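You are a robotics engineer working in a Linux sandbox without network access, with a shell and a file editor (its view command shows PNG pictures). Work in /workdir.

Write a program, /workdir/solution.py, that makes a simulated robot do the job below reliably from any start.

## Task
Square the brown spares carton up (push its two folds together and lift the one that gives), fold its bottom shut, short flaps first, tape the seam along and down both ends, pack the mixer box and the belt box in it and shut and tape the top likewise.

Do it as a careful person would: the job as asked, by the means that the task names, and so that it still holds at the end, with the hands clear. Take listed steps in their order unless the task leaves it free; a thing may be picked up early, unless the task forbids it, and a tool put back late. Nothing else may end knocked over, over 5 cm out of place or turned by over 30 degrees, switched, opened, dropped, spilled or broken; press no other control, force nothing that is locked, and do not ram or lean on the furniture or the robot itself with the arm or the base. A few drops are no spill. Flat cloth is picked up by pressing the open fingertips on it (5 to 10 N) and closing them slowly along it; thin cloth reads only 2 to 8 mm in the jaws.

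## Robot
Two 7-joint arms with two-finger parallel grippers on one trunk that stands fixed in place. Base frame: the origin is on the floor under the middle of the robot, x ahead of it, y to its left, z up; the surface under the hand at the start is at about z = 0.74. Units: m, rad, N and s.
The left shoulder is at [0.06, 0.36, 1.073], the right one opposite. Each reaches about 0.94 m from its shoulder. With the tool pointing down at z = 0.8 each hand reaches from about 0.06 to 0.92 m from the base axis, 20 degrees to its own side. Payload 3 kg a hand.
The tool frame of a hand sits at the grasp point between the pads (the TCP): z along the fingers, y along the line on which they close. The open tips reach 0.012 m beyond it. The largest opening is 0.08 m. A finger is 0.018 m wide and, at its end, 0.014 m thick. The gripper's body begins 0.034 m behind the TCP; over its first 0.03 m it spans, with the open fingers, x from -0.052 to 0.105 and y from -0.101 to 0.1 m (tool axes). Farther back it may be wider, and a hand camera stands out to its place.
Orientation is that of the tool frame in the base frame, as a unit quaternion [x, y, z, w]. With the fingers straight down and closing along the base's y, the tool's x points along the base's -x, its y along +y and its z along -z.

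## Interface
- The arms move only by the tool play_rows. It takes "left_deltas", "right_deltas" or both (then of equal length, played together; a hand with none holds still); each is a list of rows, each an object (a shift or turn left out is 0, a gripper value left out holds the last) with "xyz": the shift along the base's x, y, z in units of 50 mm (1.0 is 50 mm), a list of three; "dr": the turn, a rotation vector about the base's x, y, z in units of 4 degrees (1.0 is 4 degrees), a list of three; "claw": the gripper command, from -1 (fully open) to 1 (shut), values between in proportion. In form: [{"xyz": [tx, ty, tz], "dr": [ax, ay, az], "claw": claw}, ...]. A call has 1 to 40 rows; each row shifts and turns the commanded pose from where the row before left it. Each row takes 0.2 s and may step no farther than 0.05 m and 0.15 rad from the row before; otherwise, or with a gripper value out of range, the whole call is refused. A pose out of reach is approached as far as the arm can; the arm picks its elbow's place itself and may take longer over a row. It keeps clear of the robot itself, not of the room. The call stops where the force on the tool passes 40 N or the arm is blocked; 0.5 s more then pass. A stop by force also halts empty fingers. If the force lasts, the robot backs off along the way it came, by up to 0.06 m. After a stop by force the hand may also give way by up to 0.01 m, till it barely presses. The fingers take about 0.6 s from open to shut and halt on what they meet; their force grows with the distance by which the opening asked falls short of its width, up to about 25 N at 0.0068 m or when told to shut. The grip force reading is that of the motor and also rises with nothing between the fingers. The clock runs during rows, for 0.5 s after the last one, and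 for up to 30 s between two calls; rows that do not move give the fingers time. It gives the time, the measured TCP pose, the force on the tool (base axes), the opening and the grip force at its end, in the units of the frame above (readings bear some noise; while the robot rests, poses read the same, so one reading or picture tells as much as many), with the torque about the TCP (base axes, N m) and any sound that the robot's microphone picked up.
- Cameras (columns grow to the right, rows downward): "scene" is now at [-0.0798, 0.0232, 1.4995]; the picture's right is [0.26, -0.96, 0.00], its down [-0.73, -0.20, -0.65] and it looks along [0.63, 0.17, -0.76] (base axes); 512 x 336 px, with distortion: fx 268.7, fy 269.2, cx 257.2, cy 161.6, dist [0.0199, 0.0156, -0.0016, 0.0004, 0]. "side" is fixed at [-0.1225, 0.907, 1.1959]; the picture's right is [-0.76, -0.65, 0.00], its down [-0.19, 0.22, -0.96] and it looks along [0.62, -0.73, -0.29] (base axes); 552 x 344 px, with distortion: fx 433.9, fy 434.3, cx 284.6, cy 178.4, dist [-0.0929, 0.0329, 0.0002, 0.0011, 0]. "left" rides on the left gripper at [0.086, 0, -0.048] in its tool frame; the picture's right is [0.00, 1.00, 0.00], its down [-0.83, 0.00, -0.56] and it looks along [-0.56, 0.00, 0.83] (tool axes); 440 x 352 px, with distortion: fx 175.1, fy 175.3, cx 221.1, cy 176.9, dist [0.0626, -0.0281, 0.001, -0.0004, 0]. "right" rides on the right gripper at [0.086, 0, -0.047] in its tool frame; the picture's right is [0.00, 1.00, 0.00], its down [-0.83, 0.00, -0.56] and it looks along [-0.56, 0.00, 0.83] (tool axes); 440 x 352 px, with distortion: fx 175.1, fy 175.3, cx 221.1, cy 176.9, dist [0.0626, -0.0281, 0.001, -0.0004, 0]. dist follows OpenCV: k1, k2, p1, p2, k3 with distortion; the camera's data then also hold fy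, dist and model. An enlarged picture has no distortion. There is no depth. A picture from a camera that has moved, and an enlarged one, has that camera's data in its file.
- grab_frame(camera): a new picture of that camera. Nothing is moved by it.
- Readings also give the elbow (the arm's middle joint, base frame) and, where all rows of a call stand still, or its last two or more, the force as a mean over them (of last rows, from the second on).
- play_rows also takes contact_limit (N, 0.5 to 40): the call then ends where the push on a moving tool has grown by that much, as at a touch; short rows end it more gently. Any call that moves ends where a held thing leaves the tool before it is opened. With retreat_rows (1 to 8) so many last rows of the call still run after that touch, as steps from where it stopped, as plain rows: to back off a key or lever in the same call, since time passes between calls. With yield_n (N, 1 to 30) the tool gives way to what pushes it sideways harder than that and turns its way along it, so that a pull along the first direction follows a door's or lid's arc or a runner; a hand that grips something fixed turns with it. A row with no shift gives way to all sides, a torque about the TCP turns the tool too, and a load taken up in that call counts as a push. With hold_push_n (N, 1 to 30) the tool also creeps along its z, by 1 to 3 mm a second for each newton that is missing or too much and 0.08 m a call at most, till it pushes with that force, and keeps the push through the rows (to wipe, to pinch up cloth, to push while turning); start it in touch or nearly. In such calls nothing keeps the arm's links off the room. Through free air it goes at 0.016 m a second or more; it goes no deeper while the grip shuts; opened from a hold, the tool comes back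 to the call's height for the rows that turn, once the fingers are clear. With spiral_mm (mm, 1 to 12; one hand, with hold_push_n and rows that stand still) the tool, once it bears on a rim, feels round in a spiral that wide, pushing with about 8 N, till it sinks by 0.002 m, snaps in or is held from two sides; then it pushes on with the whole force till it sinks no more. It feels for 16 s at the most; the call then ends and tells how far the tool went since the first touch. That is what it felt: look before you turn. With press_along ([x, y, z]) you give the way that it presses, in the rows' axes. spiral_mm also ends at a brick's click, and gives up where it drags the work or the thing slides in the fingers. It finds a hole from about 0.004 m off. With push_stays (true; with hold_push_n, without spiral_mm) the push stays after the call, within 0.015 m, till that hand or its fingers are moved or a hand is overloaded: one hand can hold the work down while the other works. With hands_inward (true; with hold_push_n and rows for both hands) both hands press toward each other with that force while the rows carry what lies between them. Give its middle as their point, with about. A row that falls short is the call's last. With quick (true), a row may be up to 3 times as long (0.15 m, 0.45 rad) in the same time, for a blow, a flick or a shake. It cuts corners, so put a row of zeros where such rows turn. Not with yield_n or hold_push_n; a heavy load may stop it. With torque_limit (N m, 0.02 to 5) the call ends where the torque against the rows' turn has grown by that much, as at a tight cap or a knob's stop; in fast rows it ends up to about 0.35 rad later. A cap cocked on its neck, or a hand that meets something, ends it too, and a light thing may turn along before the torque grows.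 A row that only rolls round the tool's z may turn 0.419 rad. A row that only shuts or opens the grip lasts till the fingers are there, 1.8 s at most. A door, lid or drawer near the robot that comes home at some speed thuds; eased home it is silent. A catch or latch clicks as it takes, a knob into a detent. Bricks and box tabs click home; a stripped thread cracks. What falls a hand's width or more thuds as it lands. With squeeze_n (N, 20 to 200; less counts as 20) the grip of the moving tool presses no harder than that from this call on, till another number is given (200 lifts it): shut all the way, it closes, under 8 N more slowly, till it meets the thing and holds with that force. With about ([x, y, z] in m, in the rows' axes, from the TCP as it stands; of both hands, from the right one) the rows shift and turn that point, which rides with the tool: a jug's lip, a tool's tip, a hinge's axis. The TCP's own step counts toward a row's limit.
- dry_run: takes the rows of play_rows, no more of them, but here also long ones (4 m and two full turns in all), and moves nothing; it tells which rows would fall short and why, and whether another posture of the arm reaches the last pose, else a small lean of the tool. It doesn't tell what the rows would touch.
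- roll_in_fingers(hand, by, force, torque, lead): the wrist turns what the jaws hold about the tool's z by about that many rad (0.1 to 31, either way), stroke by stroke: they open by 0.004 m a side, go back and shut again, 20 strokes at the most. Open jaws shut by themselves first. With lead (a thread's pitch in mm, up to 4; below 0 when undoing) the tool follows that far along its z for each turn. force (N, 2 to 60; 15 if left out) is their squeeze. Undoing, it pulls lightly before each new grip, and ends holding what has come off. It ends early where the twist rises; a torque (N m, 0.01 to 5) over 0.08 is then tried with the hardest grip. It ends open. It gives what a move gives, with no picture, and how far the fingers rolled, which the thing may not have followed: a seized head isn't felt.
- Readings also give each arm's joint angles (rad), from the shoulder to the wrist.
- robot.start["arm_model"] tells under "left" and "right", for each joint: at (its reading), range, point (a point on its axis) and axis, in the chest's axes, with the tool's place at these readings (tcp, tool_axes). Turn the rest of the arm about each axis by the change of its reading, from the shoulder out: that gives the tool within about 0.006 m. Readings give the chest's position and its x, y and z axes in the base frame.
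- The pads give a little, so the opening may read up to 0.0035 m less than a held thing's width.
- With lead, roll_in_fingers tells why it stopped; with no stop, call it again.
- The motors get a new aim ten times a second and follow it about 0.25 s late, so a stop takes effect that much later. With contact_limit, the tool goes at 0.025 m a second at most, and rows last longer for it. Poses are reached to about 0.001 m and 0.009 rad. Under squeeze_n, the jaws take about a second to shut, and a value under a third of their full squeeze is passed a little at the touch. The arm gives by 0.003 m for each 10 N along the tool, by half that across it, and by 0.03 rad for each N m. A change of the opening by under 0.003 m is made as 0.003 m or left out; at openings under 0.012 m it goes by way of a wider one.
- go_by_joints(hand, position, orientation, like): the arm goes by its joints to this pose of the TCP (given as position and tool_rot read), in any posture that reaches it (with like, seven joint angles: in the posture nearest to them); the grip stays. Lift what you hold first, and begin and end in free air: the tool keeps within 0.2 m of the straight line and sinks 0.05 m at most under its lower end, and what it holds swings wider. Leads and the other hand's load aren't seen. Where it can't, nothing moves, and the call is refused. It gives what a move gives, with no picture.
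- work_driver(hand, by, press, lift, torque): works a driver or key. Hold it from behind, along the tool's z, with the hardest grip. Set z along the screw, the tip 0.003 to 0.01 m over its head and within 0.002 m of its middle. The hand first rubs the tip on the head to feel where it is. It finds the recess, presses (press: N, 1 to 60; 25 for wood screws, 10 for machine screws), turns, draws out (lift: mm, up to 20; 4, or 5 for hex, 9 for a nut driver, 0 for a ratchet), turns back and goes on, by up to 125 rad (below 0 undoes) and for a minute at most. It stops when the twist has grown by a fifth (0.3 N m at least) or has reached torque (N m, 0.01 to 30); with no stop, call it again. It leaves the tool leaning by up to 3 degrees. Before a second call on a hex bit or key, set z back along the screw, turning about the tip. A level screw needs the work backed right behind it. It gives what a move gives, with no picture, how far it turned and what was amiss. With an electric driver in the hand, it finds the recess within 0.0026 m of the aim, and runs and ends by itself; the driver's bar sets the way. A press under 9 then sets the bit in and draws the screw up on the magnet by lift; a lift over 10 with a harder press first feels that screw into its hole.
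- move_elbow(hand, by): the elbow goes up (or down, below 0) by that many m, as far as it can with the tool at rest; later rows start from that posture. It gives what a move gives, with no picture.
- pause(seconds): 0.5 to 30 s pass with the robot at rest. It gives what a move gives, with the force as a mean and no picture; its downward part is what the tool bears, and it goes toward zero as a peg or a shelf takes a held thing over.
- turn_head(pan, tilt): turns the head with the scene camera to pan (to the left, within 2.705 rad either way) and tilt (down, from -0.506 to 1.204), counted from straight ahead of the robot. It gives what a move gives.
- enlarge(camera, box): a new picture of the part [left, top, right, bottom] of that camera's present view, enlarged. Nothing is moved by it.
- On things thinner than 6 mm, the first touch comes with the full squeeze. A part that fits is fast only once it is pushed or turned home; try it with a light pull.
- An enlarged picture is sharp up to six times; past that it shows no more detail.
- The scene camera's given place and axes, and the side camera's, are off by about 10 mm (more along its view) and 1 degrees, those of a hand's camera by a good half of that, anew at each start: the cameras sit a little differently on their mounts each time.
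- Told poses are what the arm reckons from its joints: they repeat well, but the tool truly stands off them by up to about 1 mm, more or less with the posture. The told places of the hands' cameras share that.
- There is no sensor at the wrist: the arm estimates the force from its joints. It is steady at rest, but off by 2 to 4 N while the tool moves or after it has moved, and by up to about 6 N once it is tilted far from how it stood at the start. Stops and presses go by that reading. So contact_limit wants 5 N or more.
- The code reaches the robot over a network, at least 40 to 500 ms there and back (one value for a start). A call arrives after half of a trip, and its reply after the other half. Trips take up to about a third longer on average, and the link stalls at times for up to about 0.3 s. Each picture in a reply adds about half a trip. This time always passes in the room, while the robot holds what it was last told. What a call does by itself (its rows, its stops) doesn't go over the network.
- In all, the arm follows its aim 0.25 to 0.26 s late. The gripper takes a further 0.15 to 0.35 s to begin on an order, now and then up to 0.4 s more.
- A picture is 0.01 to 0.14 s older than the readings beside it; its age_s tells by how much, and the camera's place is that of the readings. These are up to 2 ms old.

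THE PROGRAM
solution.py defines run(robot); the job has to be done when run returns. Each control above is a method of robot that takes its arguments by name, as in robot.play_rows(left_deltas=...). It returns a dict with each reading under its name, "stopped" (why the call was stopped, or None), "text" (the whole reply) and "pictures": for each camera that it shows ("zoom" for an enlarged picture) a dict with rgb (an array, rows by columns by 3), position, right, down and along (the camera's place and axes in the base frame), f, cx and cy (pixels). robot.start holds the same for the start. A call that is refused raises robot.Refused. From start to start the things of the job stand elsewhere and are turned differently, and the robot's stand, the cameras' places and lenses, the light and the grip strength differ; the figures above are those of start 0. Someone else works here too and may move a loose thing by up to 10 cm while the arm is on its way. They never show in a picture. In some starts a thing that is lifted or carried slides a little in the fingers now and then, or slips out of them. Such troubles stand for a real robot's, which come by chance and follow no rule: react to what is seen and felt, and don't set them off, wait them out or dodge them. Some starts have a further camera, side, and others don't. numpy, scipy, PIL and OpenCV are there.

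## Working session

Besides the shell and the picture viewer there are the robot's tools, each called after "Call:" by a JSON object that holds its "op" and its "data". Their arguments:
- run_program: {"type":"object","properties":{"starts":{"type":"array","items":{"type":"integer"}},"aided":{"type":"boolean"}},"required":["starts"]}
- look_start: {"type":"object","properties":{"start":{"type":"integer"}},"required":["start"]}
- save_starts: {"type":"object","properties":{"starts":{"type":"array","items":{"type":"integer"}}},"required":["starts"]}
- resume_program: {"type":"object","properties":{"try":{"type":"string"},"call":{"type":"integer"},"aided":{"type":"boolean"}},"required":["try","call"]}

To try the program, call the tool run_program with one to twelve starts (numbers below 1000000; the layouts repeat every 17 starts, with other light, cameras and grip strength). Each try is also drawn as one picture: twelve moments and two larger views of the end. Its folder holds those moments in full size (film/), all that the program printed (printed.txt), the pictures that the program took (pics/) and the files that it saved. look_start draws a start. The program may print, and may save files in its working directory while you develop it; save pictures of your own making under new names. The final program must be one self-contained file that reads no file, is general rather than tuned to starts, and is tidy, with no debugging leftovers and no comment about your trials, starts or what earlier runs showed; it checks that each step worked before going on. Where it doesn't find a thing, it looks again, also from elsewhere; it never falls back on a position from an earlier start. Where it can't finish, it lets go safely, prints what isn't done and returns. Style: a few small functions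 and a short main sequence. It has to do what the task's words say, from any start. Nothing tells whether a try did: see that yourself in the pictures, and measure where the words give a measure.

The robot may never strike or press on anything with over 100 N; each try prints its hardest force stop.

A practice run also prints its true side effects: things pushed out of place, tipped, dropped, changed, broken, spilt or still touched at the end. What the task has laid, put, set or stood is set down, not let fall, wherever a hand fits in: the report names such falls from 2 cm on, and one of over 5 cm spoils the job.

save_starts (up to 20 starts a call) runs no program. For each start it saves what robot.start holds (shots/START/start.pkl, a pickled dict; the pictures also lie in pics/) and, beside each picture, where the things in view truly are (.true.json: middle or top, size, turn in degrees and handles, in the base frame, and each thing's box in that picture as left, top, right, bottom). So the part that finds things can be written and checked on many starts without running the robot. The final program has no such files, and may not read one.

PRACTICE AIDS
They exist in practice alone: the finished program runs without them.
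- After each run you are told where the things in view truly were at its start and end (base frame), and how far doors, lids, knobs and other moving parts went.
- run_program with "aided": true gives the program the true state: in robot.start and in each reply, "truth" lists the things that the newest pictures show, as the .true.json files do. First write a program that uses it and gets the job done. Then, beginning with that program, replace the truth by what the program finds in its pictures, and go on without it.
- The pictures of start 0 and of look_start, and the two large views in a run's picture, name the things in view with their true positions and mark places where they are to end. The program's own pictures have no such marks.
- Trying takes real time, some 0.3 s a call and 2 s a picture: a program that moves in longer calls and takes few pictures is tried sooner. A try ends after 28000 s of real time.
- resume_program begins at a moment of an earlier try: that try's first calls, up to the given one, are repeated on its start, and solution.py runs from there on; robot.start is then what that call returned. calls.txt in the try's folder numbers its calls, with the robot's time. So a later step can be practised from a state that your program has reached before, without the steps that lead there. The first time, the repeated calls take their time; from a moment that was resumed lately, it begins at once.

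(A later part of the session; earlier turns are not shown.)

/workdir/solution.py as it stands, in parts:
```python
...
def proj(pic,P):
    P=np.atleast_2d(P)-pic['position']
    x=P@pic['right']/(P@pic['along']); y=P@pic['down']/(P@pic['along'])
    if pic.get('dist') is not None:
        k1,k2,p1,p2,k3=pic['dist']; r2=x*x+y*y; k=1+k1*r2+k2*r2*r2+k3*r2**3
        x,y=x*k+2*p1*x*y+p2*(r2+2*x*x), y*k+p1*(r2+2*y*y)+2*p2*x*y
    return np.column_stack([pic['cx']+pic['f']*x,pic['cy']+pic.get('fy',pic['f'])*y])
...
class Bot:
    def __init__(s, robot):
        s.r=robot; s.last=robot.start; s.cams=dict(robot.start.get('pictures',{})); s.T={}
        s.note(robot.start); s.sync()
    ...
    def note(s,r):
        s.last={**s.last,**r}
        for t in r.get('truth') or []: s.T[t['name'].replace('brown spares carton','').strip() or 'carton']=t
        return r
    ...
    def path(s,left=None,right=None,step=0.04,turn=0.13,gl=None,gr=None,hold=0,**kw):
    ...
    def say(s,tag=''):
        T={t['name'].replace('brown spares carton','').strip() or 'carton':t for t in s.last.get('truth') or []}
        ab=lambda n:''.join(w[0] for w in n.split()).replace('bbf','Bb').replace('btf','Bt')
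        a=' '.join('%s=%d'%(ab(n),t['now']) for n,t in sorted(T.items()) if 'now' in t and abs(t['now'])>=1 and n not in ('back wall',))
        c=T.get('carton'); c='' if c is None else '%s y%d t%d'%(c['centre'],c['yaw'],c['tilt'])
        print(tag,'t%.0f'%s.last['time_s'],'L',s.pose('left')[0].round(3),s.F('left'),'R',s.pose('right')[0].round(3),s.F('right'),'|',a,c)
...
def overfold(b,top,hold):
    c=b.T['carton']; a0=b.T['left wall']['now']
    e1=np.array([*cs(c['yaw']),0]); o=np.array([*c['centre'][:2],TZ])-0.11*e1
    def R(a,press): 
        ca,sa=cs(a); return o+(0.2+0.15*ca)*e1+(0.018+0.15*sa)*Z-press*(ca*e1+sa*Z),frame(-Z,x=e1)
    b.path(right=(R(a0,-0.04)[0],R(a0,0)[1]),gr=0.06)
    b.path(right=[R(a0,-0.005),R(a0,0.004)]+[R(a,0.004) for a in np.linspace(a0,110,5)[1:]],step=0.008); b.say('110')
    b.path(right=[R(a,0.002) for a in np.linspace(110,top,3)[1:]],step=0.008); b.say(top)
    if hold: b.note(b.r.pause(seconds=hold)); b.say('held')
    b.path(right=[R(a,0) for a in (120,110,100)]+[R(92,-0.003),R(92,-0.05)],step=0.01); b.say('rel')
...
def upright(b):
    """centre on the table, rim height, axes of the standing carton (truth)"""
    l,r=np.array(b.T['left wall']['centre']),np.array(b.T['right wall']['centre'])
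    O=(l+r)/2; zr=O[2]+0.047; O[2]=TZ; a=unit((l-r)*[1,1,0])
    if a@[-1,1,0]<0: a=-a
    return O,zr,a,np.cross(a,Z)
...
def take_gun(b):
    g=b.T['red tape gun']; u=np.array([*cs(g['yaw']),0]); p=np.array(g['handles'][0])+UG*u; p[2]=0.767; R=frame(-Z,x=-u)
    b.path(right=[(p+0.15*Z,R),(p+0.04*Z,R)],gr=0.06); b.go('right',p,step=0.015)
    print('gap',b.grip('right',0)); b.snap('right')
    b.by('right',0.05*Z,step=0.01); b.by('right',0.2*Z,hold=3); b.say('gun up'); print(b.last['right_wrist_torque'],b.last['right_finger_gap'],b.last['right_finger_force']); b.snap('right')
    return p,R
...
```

```bash
cd /workdir
cat > core.py <<'E'
import cv2
import numpy as np
from scipy.optimize import least_squares
from scipy.spatial.transform import Rotation

X, Y, Z = np.eye(3)
HANDS = ("left", "right")
TABLE = 0.74
TIP = 0.012                      # the fingertips stand this far beyond the TCP
LENGTH, WIDTH, WALL, FLAP, CARD = 0.22, 0.15, 0.102, 0.075, 0.003


class Trouble(Exception):
    """A step did not work."""


def cs(degrees):
    return np.cos(np.radians(degrees)), np.sin(np.radians(degrees))


def shift(x=0.0, y=0.0, z=0.0):
    T = np.eye(4)
    T[:3, 3] = x, y, z
    return T


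def turn(axis, degrees):
    T = np.eye(4)
    T[:3, :3] = Rotation.from_rotvec(np.radians(degrees) * axis).as_matrix()
    return T


def spot(x, y, yaw):
    """A frame on the table top."""
    return shift(x, y, TABLE) @ turn(Z, yaw)


def yaw_of(T):
    return np.degrees(np.arctan2(T[1, 0], T[0, 0]))


def wrap(degrees, period=360):
    return (degrees + period / 2) % period - period / 2


def tips(x, y, z, camera, lean=0.0):
    """The tool pointing down with its fingertips at x, y, z, its camera on the bearing
    `camera`, and leaning toward the camera by `lean`."""
    return shift(x, y, z) @ turn(Z, camera) @ turn(Y, lean) @ turn(X, 180) @ shift(z=-TIP)


def step_between(A, B):
    return B[:3, 3] - A[:3, 3], Rotation.from_matrix(B[:3, :3] @ A[:3, :3].T).as_rotvec()


class Arms:
    """Moves the hands through absolute poses."""

    def __init__(self, robot):
        self.robot, self.now, self.sounds = robot, dict(robot.start), []
        self.aim = {hand: self.pose(hand) for hand in HANDS}

    def note(self, reply):
        self.now.update(reply)
        self.sounds += str(reply.get("heard") or "").replace(",", " ").split()
        return reply

    def pose(self, hand):
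        T = shift(*self.now[hand + "_position"])
        T[:3, :3] = Rotation.from_quat(self.now[hand + "_tool_rot"]).as_matrix()
        return T

    def force(self, hand):
        return np.array(self.now[hand + "_force"])

    def rows(self, paths, step, swing):
        rows = {hand: [] for hand in paths}
        for i in range(max(map(len, paths.values()))):
            goals = {hand: path[min(i, len(path) - 1)] for hand, path in paths.items()}
            steps = {hand: step_between(self.aim[hand], goal) for hand, goal in goals.items()}
            n = 1 + int(max(max(np.linalg.norm(d) / step, np.linalg.norm(r) / swing) for d, r in steps.values()))
            for hand, (d, r) in steps.items():
                rows[hand] += [{"xyz": list(d / n / 0.05), "dr": list(np.degrees(r) / n / 4)} for _ in range(n)]
            self.aim.update(goals)
        return rows

    def move(self, step=0.04, swing=0.13, gap=None, settle=0, **paths_and_options):
        paths = {hand: paths_and_options.pop(hand) for hand in HANDS if hand in paths_and_options}
        rows = self.rows(paths, step, swing)
        for played in rows.values():
            played += [{"xyz": [0, 0, 0]} for _ in range(settle)]
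            if gap is not None:
                played[0]["claw"] = 1 - gap / 0.04
        for i in range(0, len(played), 40):
            part = {hand + "_deltas": rows[hand][i:i + 40] for hand in rows}
            reply = self.note(self.robot.play_rows(**part, **paths_and_options))
            if reply["stopped"]:
                print('STOP', reply['stopped'][:100])
                break
        off = max(np.linalg.norm(step_between(self.aim[hand], self.pose(hand))[0]) for hand in rows)
        if off > 0.02 and not reply['stopped']: print('OFF', off, reply['text'][:300])
        if reply["stopped"] or off > 0.02 or "hold_push_n" in paths_and_options:
            self.aim.update({hand: self.pose(hand) for hand in rows})
        return not reply["stopped"] and off <= 0.02

    def both(self, frame, path, **options):
        """The left hand follows the path, the right one its image half a turn about the frame's z."""
        return self.move(left=[frame @ T for T in path], right=[frame @ turn(Z, 180) @ T for T in path], **options)

    def grip(self, hand, gap):
        self.note(self.robot.play_rows(**{hand + "_deltas": [{"claw": 1 - gap / 0.04}]}))
        return self.now[hand + "_finger_gap"]

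    def wait(self, seconds):
        self.note(self.robot.pause(seconds=seconds))


E
cat > skills.py <<'E'
PARK = {"left": tips(0.42, 0.36, 1.08, 180), "right": tips(0.42, -0.46, 1.08, 180)}
FLAT = LENGTH + WIDTH
UPSIDE_DOWN, UPRIGHT = 0.177, 0.105          # height of the long flaps' creases over the table


def park(arms):
    arms.move(**{hand: [PARK[hand]] for hand in HANDS})


def drag_flat(arms, start, goal):
    press = lambda z: tips(-0.12, 0, z, 180)
    arms.both(start, [press(0.12), press(0.018)], gap=0.06)
    arms.both(start, [press(0.0045)], step=0.004, settle=2); say(arms, 'pressed')
    d, r = step_between(start, goal)
    way = [shift(*(k * d)) @ start @ turn(Z, k * np.degrees(r[2])) for k in np.linspace(0, 1, 9)[1:]]
    arms.move(left=[F @ press(0.0045) for F in way], right=[F @ turn(Z, 180) @ press(0.0045) for F in way], step=0.015, swing=0.06, settle=2); say(arms, 'dragged')
    arms.both(goal, [press(0.1)])


def square_up(arms, flat):
    base = flat @ shift(-FLAT / 2)

    def stop(x, z=0.0015):
        return base @ tips(x - 0.009, 0, z, 180)

    def lifter(angle, inward=0.0, lean=0.0, press=0.0):
        c, s = cs(angle)
        fold = shift(LENGTH + (WIDTH - press) * c - inward, 0, CARD + (WIDTH - press) * s)
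        return base @ fold @ tips(0, 0, 0, 0, -lean) @ shift(0.009 + 0.003 * min(1, angle / 60), 0, 0.007 - 0.0055 * (angle == 0))

    arms.move(left=[stop(-0.012, 0.1), stop(-0.012, 0.018)], right=[shift(z=0.1) @ lifter(0, -0.012), shift(z=0.017) @ lifter(0, -0.012)], gap=0.06)
    arms.move(left=[stop(-0.012), stop(0.012)], right=[lifter(0, -0.012), lifter(0, 0.012)], step=0.004, settle=2); say(arms, 'push')
    stages = [(7, 0.012, 0), (12, 0.008, 0), (20, 0.005, 0), (28, 0.003, 5), (36, 0.002, 10), (45, 0.002, 15)]
    arms.move(left=[stop(inward) for _, inward, _ in stages], right=[lifter(*stage) for stage in stages], step=0.005); say(arms, 45)
    stages = [(52, 20, 0), (60, 25, 0), (70, 30, 0), (80, 35, 0), (85, 35, 0.002), (88, 35, 0.005)]
    clear = lambda angle: 0.002 - max(0, 0.043 - 0.059 / np.tan(np.radians(angle)))
    arms.move(left=[stop(clear(angle)) for angle, _, _ in stages], right=[lifter(angle, 0.002, lean, press) for angle, lean, press in stages], step=0.006, settle=2); say(arms, 88)
    arms.move(left=[stop(-0.05, 0.008), stop(-0.06, 0.05), stop(-0.19, 0.2)]); say(arms, 'left away')
    arms.move(right=[lifter(angle, 0, 35, 0.007) for angle in (92, 102, 110)], step=0.008); say(arms, 110)
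    arms.move(right=[lifter(angle, 0, 35, 0.006) for angle in (118, 125, 131, 137)], step=0.008); say(arms, 137)
    arms.wait(15); say(arms, 'held')
    back = [(131, 0.005), (125, 0.005), (118, 0.004), (110, 0.003), (102, 0.002), (95, 0), (90, -0.004), (88, -0.02), (88, -0.08)]
    arms.move(right=[lifter(angle, min(0, press / 2), 35, press) for angle, press in back], step=0.01); say(arms, 'done')


def stand_up(arms, tube, goal):
    """tube: x along the long side, y toward the top flaps."""
    reach = WALL / 2 + FLAP
    hold = shift(0, 0.015 - reach, (WIDTH + CARD) / 2) @ turn(X, -90) @ turn(Z, 180)
    lying = tube @ shift(z=WIDTH / 2 + CARD)
    grasp = lying @ hold
    arms.move(left=[shift(z=0.1) @ grasp @ shift(z=-0.07), grasp @ shift(z=-0.045), grasp], gap=0.05); say(arms, 'at flap')
    print(arms.grip("left", 0))
    d, yaw = step_between(tube, goal)[0], (yaw_of(goal) + 180 - yaw_of(tube)) % 360 - 180 
    yaw = (yaw_of(goal) - yaw_of(tube)) % 360
    way = [shift(z=0.012) @ grasp]
    for k in np.linspace(0, 1, 10)[1:]:
        c, s = cs(90 * k)
        way.append(shift(*(k * d)) @ tube @ shift(z=0.012 + reach * s + (WIDTH / 2 + CARD) * c) @ turn(Z, k * yaw) @ turn(X, -90 * k) @ hold)
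    arms.move(left=way, step=0.025, swing=0.1, settle=2); say(arms, 'hang')
    arms.move(left=[shift(z=-0.012) @ way[-1]], step=0.004); say(arms, 'down')
    arms.grip("left", 0.05)
    arms.move(left=[shift(z=0.08) @ way[-1]]); say(arms, 'free')


def on_flap(crease, angle, along, lean, pad, face=1):
    """Where the fingertips' middle is, (outward, up), when they touch a flap `along` from its crease."""
    c, s = cs(angle)
    off = face * (pad * abs(cs(angle + lean)[0]) + (CARD if face > 0 else 0))
    return crease[0] - along * s + off * c, crease[1] + along * c + off * s


def fold_short_flaps(arms, carton, rim):
    lean = 12

    def straddle(angle, out=0.0, up=0.0):
        x, z = on_flap((LENGTH / 2, rim - 0.004), angle, 0.042, -lean, 0.007)
        return shift(x + out, 0, z + up) @ turn(Y, lean) @ shift(0.047) @ tips(0, 0, 0, 90)

    arms.both(carton, [straddle(0, 0.02, 0.08)], gap=0.08)
    arms.both(carton, [straddle(0, 0.02)] + [straddle(angle) for angle in range(0, 91, 15)], step=0.01); say(arms, 90)
    arms.both(carton, [straddle(angle) for angle in (105, 120, 135, 148, 158)], step=0.008); say(arms, 158)
    arms.wait(5)
    arms.both(carton, [straddle(angle) for angle in (135, 110, 90)] + [straddle(80, 0.005, 0.01), straddle(80, 0.02, 0.11)], step=0.015); say(arms, 'shorts')


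def long_flap_tips(rim, angle, lean, face=1, off=0.0, up=0.0):
    y, z = on_flap((WIDTH / 2, rim), angle, 0.053, -lean, 0.009, face)
    return tips(0, y + off, z + up, 90, lean)


def fold_long_flaps(arms, carton, rim, start=0):
    lean = lambda angle: np.interp(angle, [-70, 0], [75, 32])
    push = lambda angle, off=0.0, up=0.0: long_flap_tips(rim, angle, lean(angle), 1, off, up)
    arms.both(carton, [push(start, 0.04, 0.09), push(start, 0.04)], gap=0.06)
    arms.both(carton, [push(angle) for angle in range(start, 91, 15)] + [push(95)], step=0.01, swing=0.08); say(arms, 'longs down')
    arms.wait(20)
    arms.both(carton, [push(angle) for angle in (75, 60, 45)] + [push(30, 0.01), push(30, 0.02, 0.1)], step=0.015); say(arms, 'longs')


def spread_long_flaps(arms, carton):
    push = lambda angle, off=0.0, up=0.0: long_flap_tips(UPRIGHT, angle, 22, -1, off, up)
    arms.both(carton, [push(0, -0.018, 0.09)], gap=0.06)
    arms.both(carton, [push(0, -0.018)] + [push(-angle) for angle in range(0, 121, 15)], step=0.01); say(arms, 'spread down')
    arms.wait(3)
    arms.both(carton, [push(-angle) for angle in (95, 70, 50)] + [push(-40, 0, 0.1)], step=0.015); say(arms, 'spread')


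GRIP_AT = 0.045
ROLLER = (0.235 - GRIP_AT, -0.0345)


def take_gun(arms, gun):
    grasp = gun @ tips(GRIP_AT, 0, 0.015, 180)
    arms.move(right=[shift(z=0.15) @ grasp, shift(z=0.04) @ grasp], gap=0.06)
    arms.move(right=[grasp], step=0.015)
    print('gap', arms.grip("right", 0))
    arms.move(right=[shift(z=0.03) @ grasp], step=0.01)
    arms.move(right=[shift(z=0.26) @ grasp])
    return grasp


def return_gun(arms, grasp):
    arms.move(right=[shift(z=0.26) @ grasp, shift(z=0.02) @ grasp])
    arms.move(right=[grasp], step=0.004); say(arms, 'gun down')
    arms.grip("right", 0.06)
    arms.move(right=[shift(z=0.15) @ grasp])


def gun_pose(lid, x, z, lean):
    """The roller's middle at x, z of the lid; lean: of the handle from upright, in the way of travel."""
    return lid @ shift(x, 0.002, z) @ turn(Y, -lean) @ turn(X, -90) @ turn(Z, -90) @ shift(ROLLER[0], -ROLLER[1])


def tape_seam(arms, carton, rim):
    lid = carton @ shift(z=rim + CARD)
    end, r = LENGTH / 2 + CARD, 0.008
    G = lambda x, z, lean: gun_pose(lid, x, z, lean)
    clamp = lambda z: lid @ tips(-0.06, 0, z + 0.002, 180, 12)
    steady = lambda z: lid @ tips(0.02, 0.056, z + 0.005, 90, 35)
    tsay = lambda tag: gsay(arms, tag, lid)
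    arms.move(right=[G(0, 0.1, 0), G(end + 0.027, 0.1, 0), G(end + 0.027, 0.02, 0)])
    arms.move(left=[shift(z=0.06) @ PARK['left'], clamp(0.12), clamp(0.055)], gap=0.065)
    arms.move(left=[clamp(-0.006)], step=0.008, settle=2); tsay('clamp')
    arms.move(right=[G(end + 0.022, -0.05, -5)], step=0.02, settle=2); tsay('near')
    arms.move(right=[G(end + r, -0.05, -5)], step=0.003, settle=2); tsay('press')
    corner = lambda a: (end - 0.002 + (r + 0.002) * cs(a)[0], -0.002 + (r + 0.002) * cs(a)[1])
    arms.move(right=[G(*corner(a), -5) for a in range(0, 91, 15)] + [G(0.07, r, -5)], step=0.004, settle=2); tsay('top')
    arms.move(left=[clamp(0.06), steady(0.06), steady(0.01)], step=0.03)
    arms.move(left=[steady(-0.006)], step=0.004, settle=2); tsay('steady')
    arms.move(right=[G(0, r, 10), G(0.002 - end, r, 30)], step=0.006, settle=2); tsay('top')
    arms.move(right=[G(-corner(a)[0], corner(a)[1], 30 + (90 - a) / 8) for a in range(75, -1, -15)] + [G(-end - r, -0.05, 45)], step=0.004, settle=2); tsay('down')
    for lean in (38, 32, 26, 20, 14):
        c, s = cs(90 - lean)
        arms.move(right=[G(-end - r - max(0, -0.013 * c + 0.0255 * s - 0.012), -0.05, lean)], swing=0.03, settle=2); tsay(lean)
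    zoom(arms, 'side', lid @ shift(-0.1, 0, -0.02), 0.09)
    arms.move(right=[G(-end - 0.04, -0.05, 14)], step=0.005, settle=2); tsay('off')
    arms.move(right=[G(-end - 0.04, 0.08, 5), G(-0.05, 0.1, 0)]); tsay('away')
    arms.move(left=[steady(0.08), PARK['left']])


def roll_over(arms, carton, before, after, pitch):
    """A quarter turn about the carton's y between the two hands. before, after: height of its middle."""
    def hand(side, angle, out, z):
        return carton @ shift(z=z) @ turn(Y, angle) @ tips(0, side * (WIDTH / 2 + CARD + out), 0, side * 90, 45)

    def play(way, **options):
        return arms.move(left=[hand(1, *q) for q in way], right=[hand(-1, *q) for q in way], **options)

    play([(pitch, 0.06, 0.3), (pitch, 0.04, before), (pitch, 0.02, before)], gap=0.05)
    play([(pitch, 0.001, before)], step=0.004, settle=2); say(arms, 'squeezed')
    way = [(pitch + a, 0.001, 0.01 + before * cs(a)[0] + after * cs(a)[1]) for a in range(0, 91, 10)]
    play(way, step=0.015, swing=0.08, settle=2); say(arms, 'turned')
    play([(pitch + 90, 0.001, after)], step=0.004); say(arms, 'down')
    play([(pitch + 90, 0.03, after)], step=0.008)
    play([(pitch + 90, 0.05, after + 0.08), (0, 0.06, 0.25)]); say(arms, 'rolled')


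def pack(arms, box, height, carton, floor):
    lean = -12
    box = box @ turn(Z, 180 * (abs(wrap(yaw_of(box) - 110)) > 90))
    hold = tips(0, 0, height - 0.014, 0, lean)
    arms.move(left=[shift(z=0.2) @ box @ hold, shift(z=0.04) @ box @ hold], gap=0.08)
    arms.move(left=[box @ hold], step=0.012)
    print('gap', arms.grip("left", 0))
    goal = carton @ shift(z=floor) @ turn(Z, 90) @ hold
    over = shift(z=0.205 - floor) @ goal
    arms.move(left=[shift(z=0.205) @ box @ hold, over], settle=2); say(arms, 'over')
    arms.move(left=[shift(z=0.02) @ goal], step=0.015, settle=2); say(arms, 'in')
    arms.move(left=[goal], step=0.004, settle=2); say(arms, 'down'); zoom(arms, 'side', carton @ shift(z=0.12), 0.15)
    arms.grip("left", 0.075)
    arms.move(left=[over], step=0.02); say(arms, 'out')


E
cat > aid.py <<'E'
np.set_printoptions(precision=3, suppress=True, linewidth=200)
TRUTH = {}
CAMS = {}
_note = Arms.note
def _note2(self, reply):
    for t in reply.get('truth') or []: TRUTH[t['name'].replace('brown spares carton', '').strip() or 'carton'] = t
    return _note(self, reply)
Arms.note = _note2
def snap(arms, cam='scene'):
    CAMS[cam] = arms.note(arms.robot.grab_frame(camera=cam))['pictures'][cam]; return CAMS[cam]
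def zoom(arms, cam, T, r):
    if cam not in arms.robot.start['pictures'] and cam not in CAMS:
        try: snap(arms, cam)
        except Exception: return
    if cam in HANDS or cam not in CAMS: snap(arms, cam)
    pic = CAMS[cam]; P = T[:3, 3] - pic['position']; d = P @ pic['along']; f = pic['f']
    u, v, k = pic['cx'] + f * (P @ pic['right']) / d, pic['cy'] + f * (P @ pic['down']) / d, r * f / d; h, w = pic['rgb'].shape[:2]
    try: return arms.note(arms.robot.enlarge(camera=cam, box=[int(max(0, u - k * 1.4)), int(max(0, v - k)), int(min(w, u + k * 1.4)), int(min(h, v + k))]))
    except Exception as e: print('no zoom')
def state(arms):
    T = {t['name'].replace('brown spares carton', '').strip() or 'carton': t for t in arms.now.get('truth') or []}
    ab = lambda n: ''.join(w[0] for w in n.split()).replace('bbf', 'Bb').replace('btf', 'Bt')
    a = ' '.join('%s=%d' % (ab(n), t['now']) for n, t in sorted(T.items()) if 'now' in t and abs(t['now']) >= 1.5 and n not in ('back wall', 'right wall'))
    c = T.get('carton'); return a + ('' if c is None else ' %s y%d t%d' % (c['centre'], c['yaw'], c['tilt']))
def say(arms, tag):
    print(tag, 't%.0f' % arms.now['time_s'], 'L', arms.force('left').round(), 'R', arms.force('right').round(), '|', state(arms), *[s for s in arms.sounds if s != 'rip']); arms.sounds.clear()
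def gsay(arms, tag, lid):
    c = (np.linalg.inv(lid) @ arms.pose('right') @ shift(-ROLLER[0], ROLLER[1]))[:3, 3] * 1e3
    print(tag, 'roller', c.round(1), 'F', (arms.force('right') @ lid[:3, :3]).round(1), arms.now['right_finger_gap'], 'LF', arms.force('left').round(), *arms.sounds); arms.sounds.clear()
def t_flat():
    c = TRUTH['carton']; return spot(*c['centre'][:2], c['yaw']) @ shift(0.075)
def t_tube():
    c = TRUTH['carton']; return spot(*c['centre'][:2], c['yaw'])
def t_carton():
    l, r = np.array(TRUTH['left wall']['centre']), np.array(TRUTH['right wall']['centre']); d = l - r
    return spot(*(l + r)[:2] / 2, 20 + wrap(np.degrees(np.arctan2(d[1], d[0])) - 20, 180))
def t_gun():
    g = TRUTH['red tape gun']; return spot(*g['handles'][0][:2], g['yaw'])
def t_box(name):
    g = TRUTH[name]; return spot(*g['centre'][:2], g['yaw'])
E
cat > mk.sh <<'E'
#!/bin/bash
cd /workdir; cat core.py skills.py aid.py - > solution.py
E
./mk.sh <<'E'
def run(robot):
    arms=Arms(robot); park(arms); snap(arms)
    drag_flat(arms,t_flat(),spot(0.57,-0.11,-90)); say(arms,'flat')
    square_up(arms,t_flat()); snap(arms)
    arms.move(right=[PARK['right']])
    stand_up(arms,t_tube(),spot(0.55,-0.12,20)); park(arms); snap(arms); say(arms,'stood'); print(t_carton()[:3,3],yaw_of(t_carton()))
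    fold_short_flaps(arms,t_carton(),UPSIDE_DOWN)
    fold_long_flaps(arms,t_carton(),UPSIDE_DOWN); park(arms); snap(arms)
E
```

```text
(no output)
```

```bash
cd /workdir; sed -i 's/angle, 0.042, -lean, 0.007/angle, 0.042, lean, 0.007/; s/angle, 0.053, -lean, 0.009/angle, 0.053, lean, 0.009/' skills.py; tail -n 8 solution.py > /tmp/main.py; ./mk.sh < /tmp/main.py; tail -n 9 solution.py | head -3
```

```text
    g = TRUTH[name]; return spot(*g['centre'][:2], g['yaw'])
def run(robot):
    arms=Arms(robot); park(arms); snap(arms)
```

Call:
{"op": "run_program", "data": {"starts": [1], "aided": true}}

```text
start 1: the program ran to its end; ended at 138 s after 36 calls; force stops 0; side effects: none; picture: runs/025_start1/film.png
truly, at the start (base frame, m): brown spares carton middle [0.585, -0.035, 0.742], turned -90.0 degrees; mixer box middle [0.559, 0.243, 0.759], turned 63.0 degrees; brown spares carton inside top [0.54, -0.035, 0.818], turned -90.0 degrees; belt box middle [0.736, 0.246, 0.757], turned 80.0 degrees; brown spares carton back wall middle [0.585, -0.185, 0.751], turned to 178.0 degrees (shut 90.0, open 0.0); brown spares carton back top flap middle [0.674, -0.185, 0.751], turned to 0.0 degrees (shut 90.0, open 0.0); brown spares carton right wall middle [0.585, -0.22, 0.744], turned to 2.0 degrees (shut 90.0, open 0.0); brown spares carton right top flap middle [0.67, -0.22, 0.744], turned to -0.0 degrees (shut 90.0, open 0.0); brown spares carton back bottom flap middle [0.496, -0.185, 0.751], turned to 0.0 degrees (shut 90.0, open 0.0); brown spares carton front top flap middle [0.674, -0.035, 0.742], turned to 0.0 degrees (shut 90.0, open 0.0); brown spares carton left wall middle [0.585, 0.0, 0.748], turned to 2.0 degrees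 (shut 90.0, open 0.0); brown spares carton right bottom flap middle [0.5, -0.22, 0.744], turned to -0.0 degrees (shut 90.0, open 0.0); brown spares carton left top flap middle [0.67, 0.0, 0.748], turned to 0.0 degrees (shut 90.0, open 0.0); brown spares carton front bottom flap middle [0.496, -0.035, 0.742], turned to 0.0 degrees (shut 90.0, open 0.0); brown spares carton left bottom flap middle [0.5, 0.0, 0.748], turned to 0.0 degrees (shut 90.0, open 0.0); red tape gun middle [0.619, -0.436, 0.769], turned 10.0 degrees
truly, at the end (base frame, m): brown spares carton middle [0.571, 0.023, 0.742], turned -90.0 degrees; mixer box middle [0.559, 0.243, 0.759], turned 63.0 degrees; brown spares carton inside top [0.526, 0.023, 0.818], turned -90.0 degrees; belt box middle [0.736, 0.246, 0.757], turned 80.0 degrees; red tape gun middle [0.619, -0.436, 0.769], turned 10.0 degrees; brown spares carton left bottom flap middle [0.486, 0.072, 0.788], turned to 0.0 degrees (shut 90.0, open 0.0); brown spares carton right bottom flap middle [0.487, -0.15, 0.785], turned to 0.0 degrees (shut 90.0, open 0.0); brown spares carton left wall middle [0.571, 0.072, 0.788], turned to 34.5 degrees (shut 90.0, open 0.0); brown spares carton back bottom flap middle [0.483, -0.101, 0.83], turned to 0.0 degrees (shut 90.0, open 0.0)
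truly, parts that move: brown spares carton back wall turns from 90 (shut) to 0 (open) degrees: 178 at the start, 91.6 to 178 on the way, 145.5 at the end; brown spares carton back top flap turns from 90 (shut) to 0 (open) degrees: 0 at the start, 0 to 0 on the way, 0 at the end; brown spares carton right wall turns from 90 (shut) to 0 (open) degrees: 2 at the start, 2 to 88.5 on the way, 34.5 at the end; brown spares carton right top flap turns from 90 (shut) to 0 (open) degrees: -0 at the start, -0 to -0 on the way, 0 at the end; brown spares carton back bottom flap turns from 90 (shut) to 0 (open) degrees: 0 at the start, 0 to 0 on the way, 0 at the end; brown spares carton front top flap turns from 90 (shut) to 0 (open) degrees: 0 at the start, 0 to 0.1 on the way, 0.1 at the end; brown spares carton left wall turns from 90 (shut) to 0 (open) degrees: 2 at the start, 2 to 88.5 on the way, 34.5 at the end; brown spares carton right bottom flap turns from 90 (shut) to 0 (open) degrees: -0 at the start, -0 to -0 on the way, 0 at the end
, 0.0]
left_finger_gap: 0.0798
left_finger_force: 0.0
left_joint angles: [-1.328, 0.367, 1.717, 2.213, -0.23, 0.92, 0.52]
left_elbow: [0.164, 0.4
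OFF 0.16063191075818342 time_s: 97.7
left_position: [0.5586, 0.1657, 1.0345]
left_tool_rot: [-0.001, 0.995, -0.097, 0.0]
left_force: [-0.3, -0.4, 2.1]
left_wrist_torque: [0.06, -0.08, 0.0]
left_finger_gap: 0.0798
left_finger_force: 0.1
left_joint angles: [-1.286, 0.356, 1.672, 2.218, -0.223, 0.897, 0.515]
left_elbow: [0.16
90 t98 L [-0. -0.  2.] R [ 0. -0.  1.] | lw=34 [0.571, 0.023, 0.742] y-90 t0
OFF 0.1827098180234579 time_s: 99.5
left_position: [0.5595, 0.1616, 1.0286]
left_tool_rot: [-0.001, 0.995, -0.098, 0.0]
left_force: [-0.3, 1.7, 2.5]
left_wrist_torque: [-0.11, 0.08, 0.05]
left_finger_gap: 0.0798
left_finger_force: 0.0
left_joint angles: [-1.246, 0.349, 1.634, 2.22, -0.22, 0.881, 0.517]
left_elbow: [0.1711
158 t100 L [-0.  2.  2.] R [ 0. -1.  0.] | lw=34 [0.571, 0.023, 0.742] y-90 t0
OFF 0.08090787888289606 time_s: 106.5
left_position: [0.5604, 0.1558, 1.0169]
left_tool_rot: [-0.002, 0.995, -0.097, 0.0]
left_force: [-0.6, 1.7, 2.9]
left_wrist_torque: [0.04, -0.08, 0.02]
left_finger_gap: 0.0798
left_finger_force: 0.0
left_joint angles: [-1.171, 0.344, 1.564, 2.224, -0.216, 0.852, 0.52]
left_elbow: [0.17
shorts t106 L [-1.  2.  3.] R [ 0. -1.  1.] | lw=34 [0.571, 0.023, 0.742] y-90 t0
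OFF 0.26876709671007293 time_s: 108.1
left_position: [0.5435, 0.1275, 1.0248]
left_tool_rot: [-0.002, 0.996, -0.085, 0.04]
left_force: [-0.3, -0.3, 0.8]
left_wrist_torque: [0.08, -0.03, 0.05]
left_finger_gap: 0.0598
left_finger_force: 0.1
left_joint angles: [-1.281, 0.288, 1.733, 2.286, -0.236, 0.77, 0.6]
left_elbow: [0.16
OFF 0.24525296691364087 time_s: 109.6
left_position: [0.5404, 0.121, 1.023]
left_tool_rot: [-0.002, 0.995, -0.08, 0.051]
left_force: [-0.5, 1.6, 2.2]
left_wrist_torque: [-0.1, -0.04, 0.06]
left_finger_gap: 0.0598
left_finger_force: 0.0
left_joint angles: [-1.203, 0.442, 1.691, 2.283, -0.485, 0.801, 0.792]
left_elbow: [0.18
longs down t110 L [-0.  2.  2.] R [-0.  0. -0.] | lw=34 [0.571, 0.023, 0.742] y-90 t0
OFF 0.23889810816968096 time_s: 131.8
left_position: [0.5407, 0.111, 1.0187]
left_tool_rot: [-0.001, 0.995, -0.075, 0.063]
left_force: [-0.5, 0.9, 1.7]
left_wrist_torque: [0.08, 0.02, 0.06]
left_finger_gap: 0.0598
left_finger_force: 0.0
left_joint angles: [-1.162, 0.41, 1.665, 2.288, -0.492, 0.763, 0.812]
left_elbow: [0.18
longs t132 L [-0.  1.  2.] R [-0. -0.  0.] | lw=34 [0.571, 0.023, 0.742] y-90 t0
```

```bash
cd /workdir; grep -v "^left_\|^right_" runs/025_start1/printed.txt | cut -c1-130 | head -n 32; grep "joint\|elbow" runs/025_start1/printed.txt | head -n 4
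```

```text
pressed t11 L [-2.  2.  9.] R [-5. -2. 16.] | lw=2 [0.585, -0.035, 0.743] y-90 t0
dragged t14 L [ 5.  4. 10.] R [ 8. -2. 15.] | lw=2 [0.573, -0.035, 0.742] y-90 t0
flat t15 L [0. 1. 0.] R [ 0. -0. -0.] | lw=2 [0.572, -0.035, 0.742] y-90 t0
push t21 L [-3. 27.  7.] R [ -0. -29.   3.] | lw=2 [0.572, -0.034, 0.742] y-90 t0
45 t27 L [-0.  4. -0.] R [ 1. -4.  1.] | lw=45 [0.572, -0.036, 0.742] y-90 t0
88 t33 L [1. 8. 6.] R [-2. -6. 12.] | lw=88 [0.572, -0.036, 0.742] y-90 t0
left away t36 L [-0.  0. -1.] R [1. 0. 0.] | lw=34 [0.571, 0.023, 0.742] y-90 t0
110 t38 L [-0. -1. -0.] R [1. 1. 1.] | lw=34 [0.571, 0.023, 0.742] y-90 t0
137 t41 L [-1.  1.  2.] R [2. 1. 0.] | lw=34 [0.571, 0.023, 0.742] y-90 t0
held t57 L [-1.  1.  2.] R [2. 1. 0.] | lw=34 [0.571, 0.023, 0.742] y-90 t0
done t63 L [0. 1. 0.] R [1. 1. 0.] | lw=34 [0.571, 0.023, 0.742] y-90 t0
at flap t72 L [0. 2. 1.] R [ 1.  0. -1.] | lw=34 [0.571, 0.023, 0.742] y-90 t0
0.0
hang t81 L [-0.  1.  2.] R [-0.  0. -0.] | lw=34 [0.571, 0.023, 0.742] y-90 t0
down t82 L [1. 1. 2.] R [-0.  0. -0.] | lw=34 [0.571, 0.023, 0.742] y-90 t0
free t85 L [-0.  0.  1.] R [ 1.  1. -1.] | lw=34 [0.571, 0.023, 0.742] y-90 t0
stood t89 L [-1.  1. -1.] R [0. 0. 0.] | lw=34 [0.571, 0.023, 0.742] y-90 t0
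[ 0.571 -0.039  0.74 ] 90.2580873513362
OFF 0.033582345871246394 time_s: 96.4
OFF 0.16063191075818342 time_s: 97.7
90 t98 L [-0. -0.  2.] R [ 0. -0.  1.] | lw=34 [0.571, 0.023, 0.742] y-90 t0
OFF 0.1827098180234579 time_s: 99.5
158 t100 L [-0.  2.  2.] R [ 0. -1.  0.] | lw=34 [0.571, 0.023, 0.742] y-90 t0
OFF 0.08090787888289606 time_s: 106.5
shorts t106 L [-1.  2.  3.] R [ 0. -1.  1.] | lw=34 [0.571, 0.023, 0.742] y-90 t0
OFF 0.26876709671007293 time_s: 108.1
OFF 0.24525296691364087 time_s: 109.6
longs down t110 L [-0.  2.  2.] R [-0.  0. -0.] | lw=34 [0.571, 0.023, 0.742] y-90 t0
OFF 0.23889810816968096 time_s: 131.8
longs t132 L [-0.  1.  2.] R [-0. -0.  0.] | lw=34 [0.571, 0.023, 0.742] y-90 t0
left_joint angles: [-1.328, 0.367, 1.717, 2.213, -0.23, 0.92, 0.52]
left_elbow: [0.164, 0.4
left_joint angles: [-1.286, 0.356, 1.672, 2.218, -0.223, 0.897, 0.515]
left_elbow: [0.16
```

View /workdir/runs/025_start1/film.png

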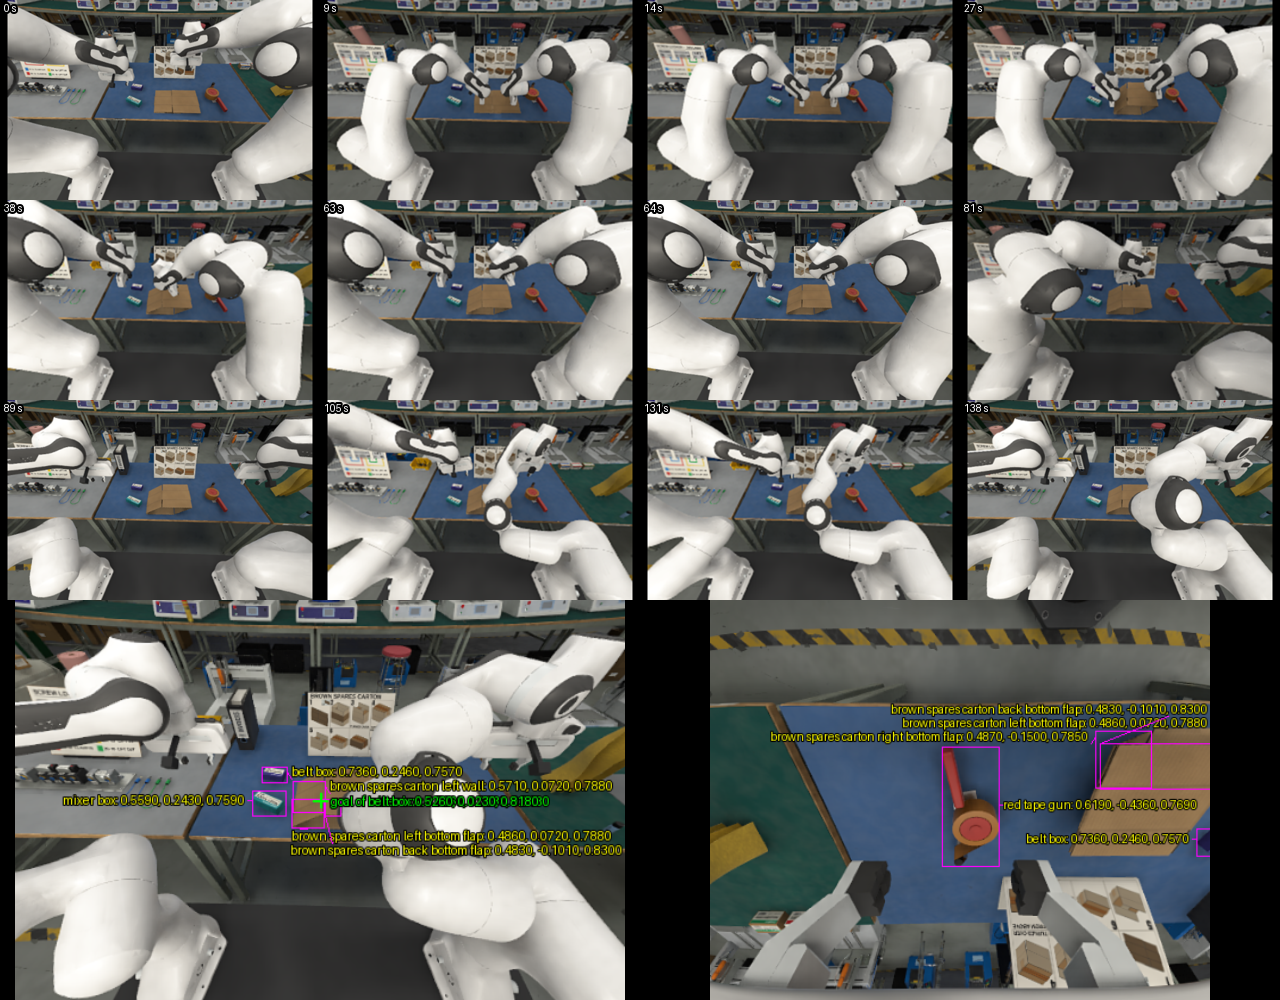

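```bash
cd /workdir; sed -i "s/print('OFF', off, reply\['text'\]\[:300\])/print('OFF', round(off,3), [l for l in reply['text'].split('\\\\n') if 'short' in l or 'reach' in l])/" core.py; head -n 12 runs/025_start1/calls.txt | tr '\n' ';'; ./mk.sh <<'E'
def run(robot):
    arms=Arms(robot); snap(arms,'side')
    base=spot(0.572,-0.035,-90)@shift(-0.11)
    def stop(x, z=0.0015): return base @ tips(x - 0.009, 0, z, 180)
    def lifter(angle, inward=0.0, lean=0.0, press=0.0):
        c, s = cs(angle)
        fold = shift(LENGTH + (WIDTH - press) * c - inward, 0, CARD + (WIDTH - press) * s)
        return base @ fold @ tips(0, 0, 0, 0, -lean) @ shift(0.009 + 0.003 * min(1, angle / 60), 0, 0.007 - 0.0055 * (angle == 0))
    arms.aim={'left':stop(-0.039),'right':lifter(88,0.002,35,0.005)}
    zoom(arms,'side',base@shift(0.22,0,0.15),0.06)
    for x in (-0.041,-0.044,-0.047,-0.05,-0.055,-0.06):
        arms.move(left=[stop(x)],settle=2); say(arms,x); print((arms.pose('right')-arms.aim['right'])[:3,3]*1e3)
    zoom(arms,'side',base@shift(0.22,0,0.15),0.06)
E
```

```text
1 3.5 s play_rows;2 3.9 s grab_frame;3 8.9 s play_rows;4 11.0 s play_rows;5 13.9 s play_rows;6 15.4 s play_rows;7 17.6 s play_rows;8 21.3 s play_rows;9 27.4 s play_rows;10 33.3 s play_rows;11 35.7 s play_rows;12 38.4 s play_rows;
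```

Call:
{"op": "resume_program", "data": {"try": "025_start1", "call": 10, "aided": true}}

```text
start 1: the program ran to its end; ended at 44 s after 9 calls; force stops 0; side effects: sc carton right is still touched; picture: runs/026_start1/film.png
truly, at the start (base frame, m): brown spares carton middle [0.585, -0.035, 0.742], turned -90.0 degrees; mixer box middle [0.559, 0.243, 0.759], turned 63.0 degrees; brown spares carton inside top [0.54, -0.035, 0.818], turned -90.0 degrees; belt box middle [0.736, 0.246, 0.757], turned 80.0 degrees; brown spares carton back wall middle [0.585, -0.185, 0.751], turned to 178.0 degrees (shut 90.0, open 0.0); brown spares carton back top flap middle [0.674, -0.185, 0.751], turned to 0.0 degrees (shut 90.0, open 0.0); brown spares carton right wall middle [0.585, -0.22, 0.744], turned to 2.0 degrees (shut 90.0, open 0.0); brown spares carton right top flap middle [0.67, -0.22, 0.744], turned to -0.0 degrees (shut 90.0, open 0.0); brown spares carton back bottom flap middle [0.496, -0.185, 0.751], turned to 0.0 degrees (shut 90.0, open 0.0); brown spares carton front top flap middle [0.674, -0.035, 0.742], turned to 0.0 degrees (shut 90.0, open 0.0); brown spares carton left wall middle [0.585, 0.0, 0.748], turned to 2.0 degrees (shut 90.0, open 0.0); brown spares carton right bottom flap middle [0.5, -0.22, 0.744], turned to -0.0 degrees (shut 90.0, open 0.0); brown spares carton left top flap middle [0.67, 0.0, 0.748], turned to 0.0 degrees (shut 90.0, open 0.0); brown spares carton front bottom flap middle [0.496, -0.035, 0.742], turned to 0.0 degrees (shut 90.0, open 0.0); brown spares carton left bottom flap middle [0.5, 0.0, 0.748], turned to 0.0 degrees (shut 90.0, open 0.0); red tape gun middle [0.619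, -0.436, 0.769], turned 10.0 degrees
truly, at the end (base frame, m): brown spares carton middle [0.572, -0.035, 0.742], turned -90.0 degrees; mixer box middle [0.559, 0.243, 0.759], turned 63.0 degrees; brown spares carton inside top [0.528, -0.035, 0.818], turned -90.0 degrees; belt box middle [0.736, 0.246, 0.757], turned 80.0 degrees; brown spares carton right wall middle [0.572, -0.147, 0.819], turned to 89.5 degrees (shut 90.0, open 0.0); brown spares carton left wall middle [0.572, 0.076, 0.819], turned to 89.5 degrees (shut 90.0, open 0.0); brown spares carton right bottom flap middle [0.487, -0.147, 0.818], turned to 0.0 degrees (shut 90.0, open 0.0); brown spares carton right top flap middle [0.657, -0.147, 0.818], turned to 0.0 degrees (shut 90.0, open 0.0); brown spares carton back wall middle [0.572, -0.036, 0.895], turned to 90.5 degrees (shut 90.0, open 0.0); brown spares carton left bottom flap middle [0.487, 0.076, 0.819], turned to 0.0 degrees (shut 90.0, open 0.0); brown spares carton left top flap middle [0.657, 0.076, 0.819], turned to 0.0 degrees (shut 90.0, open 0.0); brown spares carton back bottom flap middle [0.484, -0.036, 0.895], turned to 0.0 degrees (shut 90.0, open 0.0); brown spares carton back top flap middle [0.661, -0.036, 0.895], turned to 0.0 degrees (shut 90.0, open 0.0); brown spares carton front bottom flap middle [0.484, -0.035, 0.742], turned to 0.1 degrees (shut 90.0, open 0.0); brown spares carton front top flap middle [0.661, -0.035, 0.742], turned to 0.1 degrees (shut 90.0, open 0.0); red tape gun middle [0.619, -0.436, 0.769], turned 10.0 degrees
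truly, parts that move: brown spares carton back wall turns from 90 (shut) to 0 (open) degrees: 178 at the start, 90.5 to 178 on the way, 90.5 at the end; brown spares carton back top flap turns from 90 (shut) to 0 (open) degrees: 0 at the start, 0 to 0 on the way, 0 at the end; brown spares carton right wall turns from 90 (shut) to 0 (open) degrees: 2 at the start, 2 to 89.5 on the way, 89.5 at the end; brown spares carton right top flap turns from 90 (shut) to 0 (open) degrees: -0 at the start, -0 to -0 on the way, 0 at the end; brown spares carton back bottom flap turns from 90 (shut) to 0 (open) degrees: 0 at the start, 0 to 0 on the way, 0 at the end; brown spares carton front top flap turns from 90 (shut) to 0 (open) degrees: 0 at the start, 0 to 0.1 on the way, 0.1 at the end; brown spares carton left wall turns from 90 (shut) to 0 (open) degrees: 2 at the start, 2 to 89.5 on the way, 89.5 at the end; brown spares carton right bottom flap turns from 90 (shut) to 0 (open) degrees: -0 at the start, -0 to -0 on the way, 0 at the end
-0.041 t36 L [0. 6. 5.] R [-1. -4. 11.] | lw=88 [0.572, -0.036, 0.742] y-90 t0
[ 0.6   -1.778  4.61 ]
-0.044 t37 L [-1.  0.  1.] R [-0. -3. 10.] | lw=89 [0.572, -0.036, 0.742] y-90 t0
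[ 0.4   -0.978  4.51 ]
-0.047 t39 L [ 0. -0.  0.] R [-0. -2. 10.] | lw=89 [0.572, -0.036, 0.742] y-90 t0
[ 0.4   -0.678  4.41 ]
-0.05 t40 L [0. 0. 1.] R [-0. -2. 10.] | lw=89 [0.572, -0.036, 0.742] y-90 t0
[ 0.5   -0.678  4.41 ]
-0.055 t42 L [-0. -0.  1.] R [ 0. -2. 10.] | lw=89 [0.572, -0.036, 0.742] y-90 t0
[ 0.5   -0.778  4.41 ]
-0.06 t43 L [ 1. -1.  1.] R [ 1. -1.  4.] | lw=89 [0.572, -0.035, 0.742] y-90 t0
[ 0.2   -1.278  1.81 ]
```

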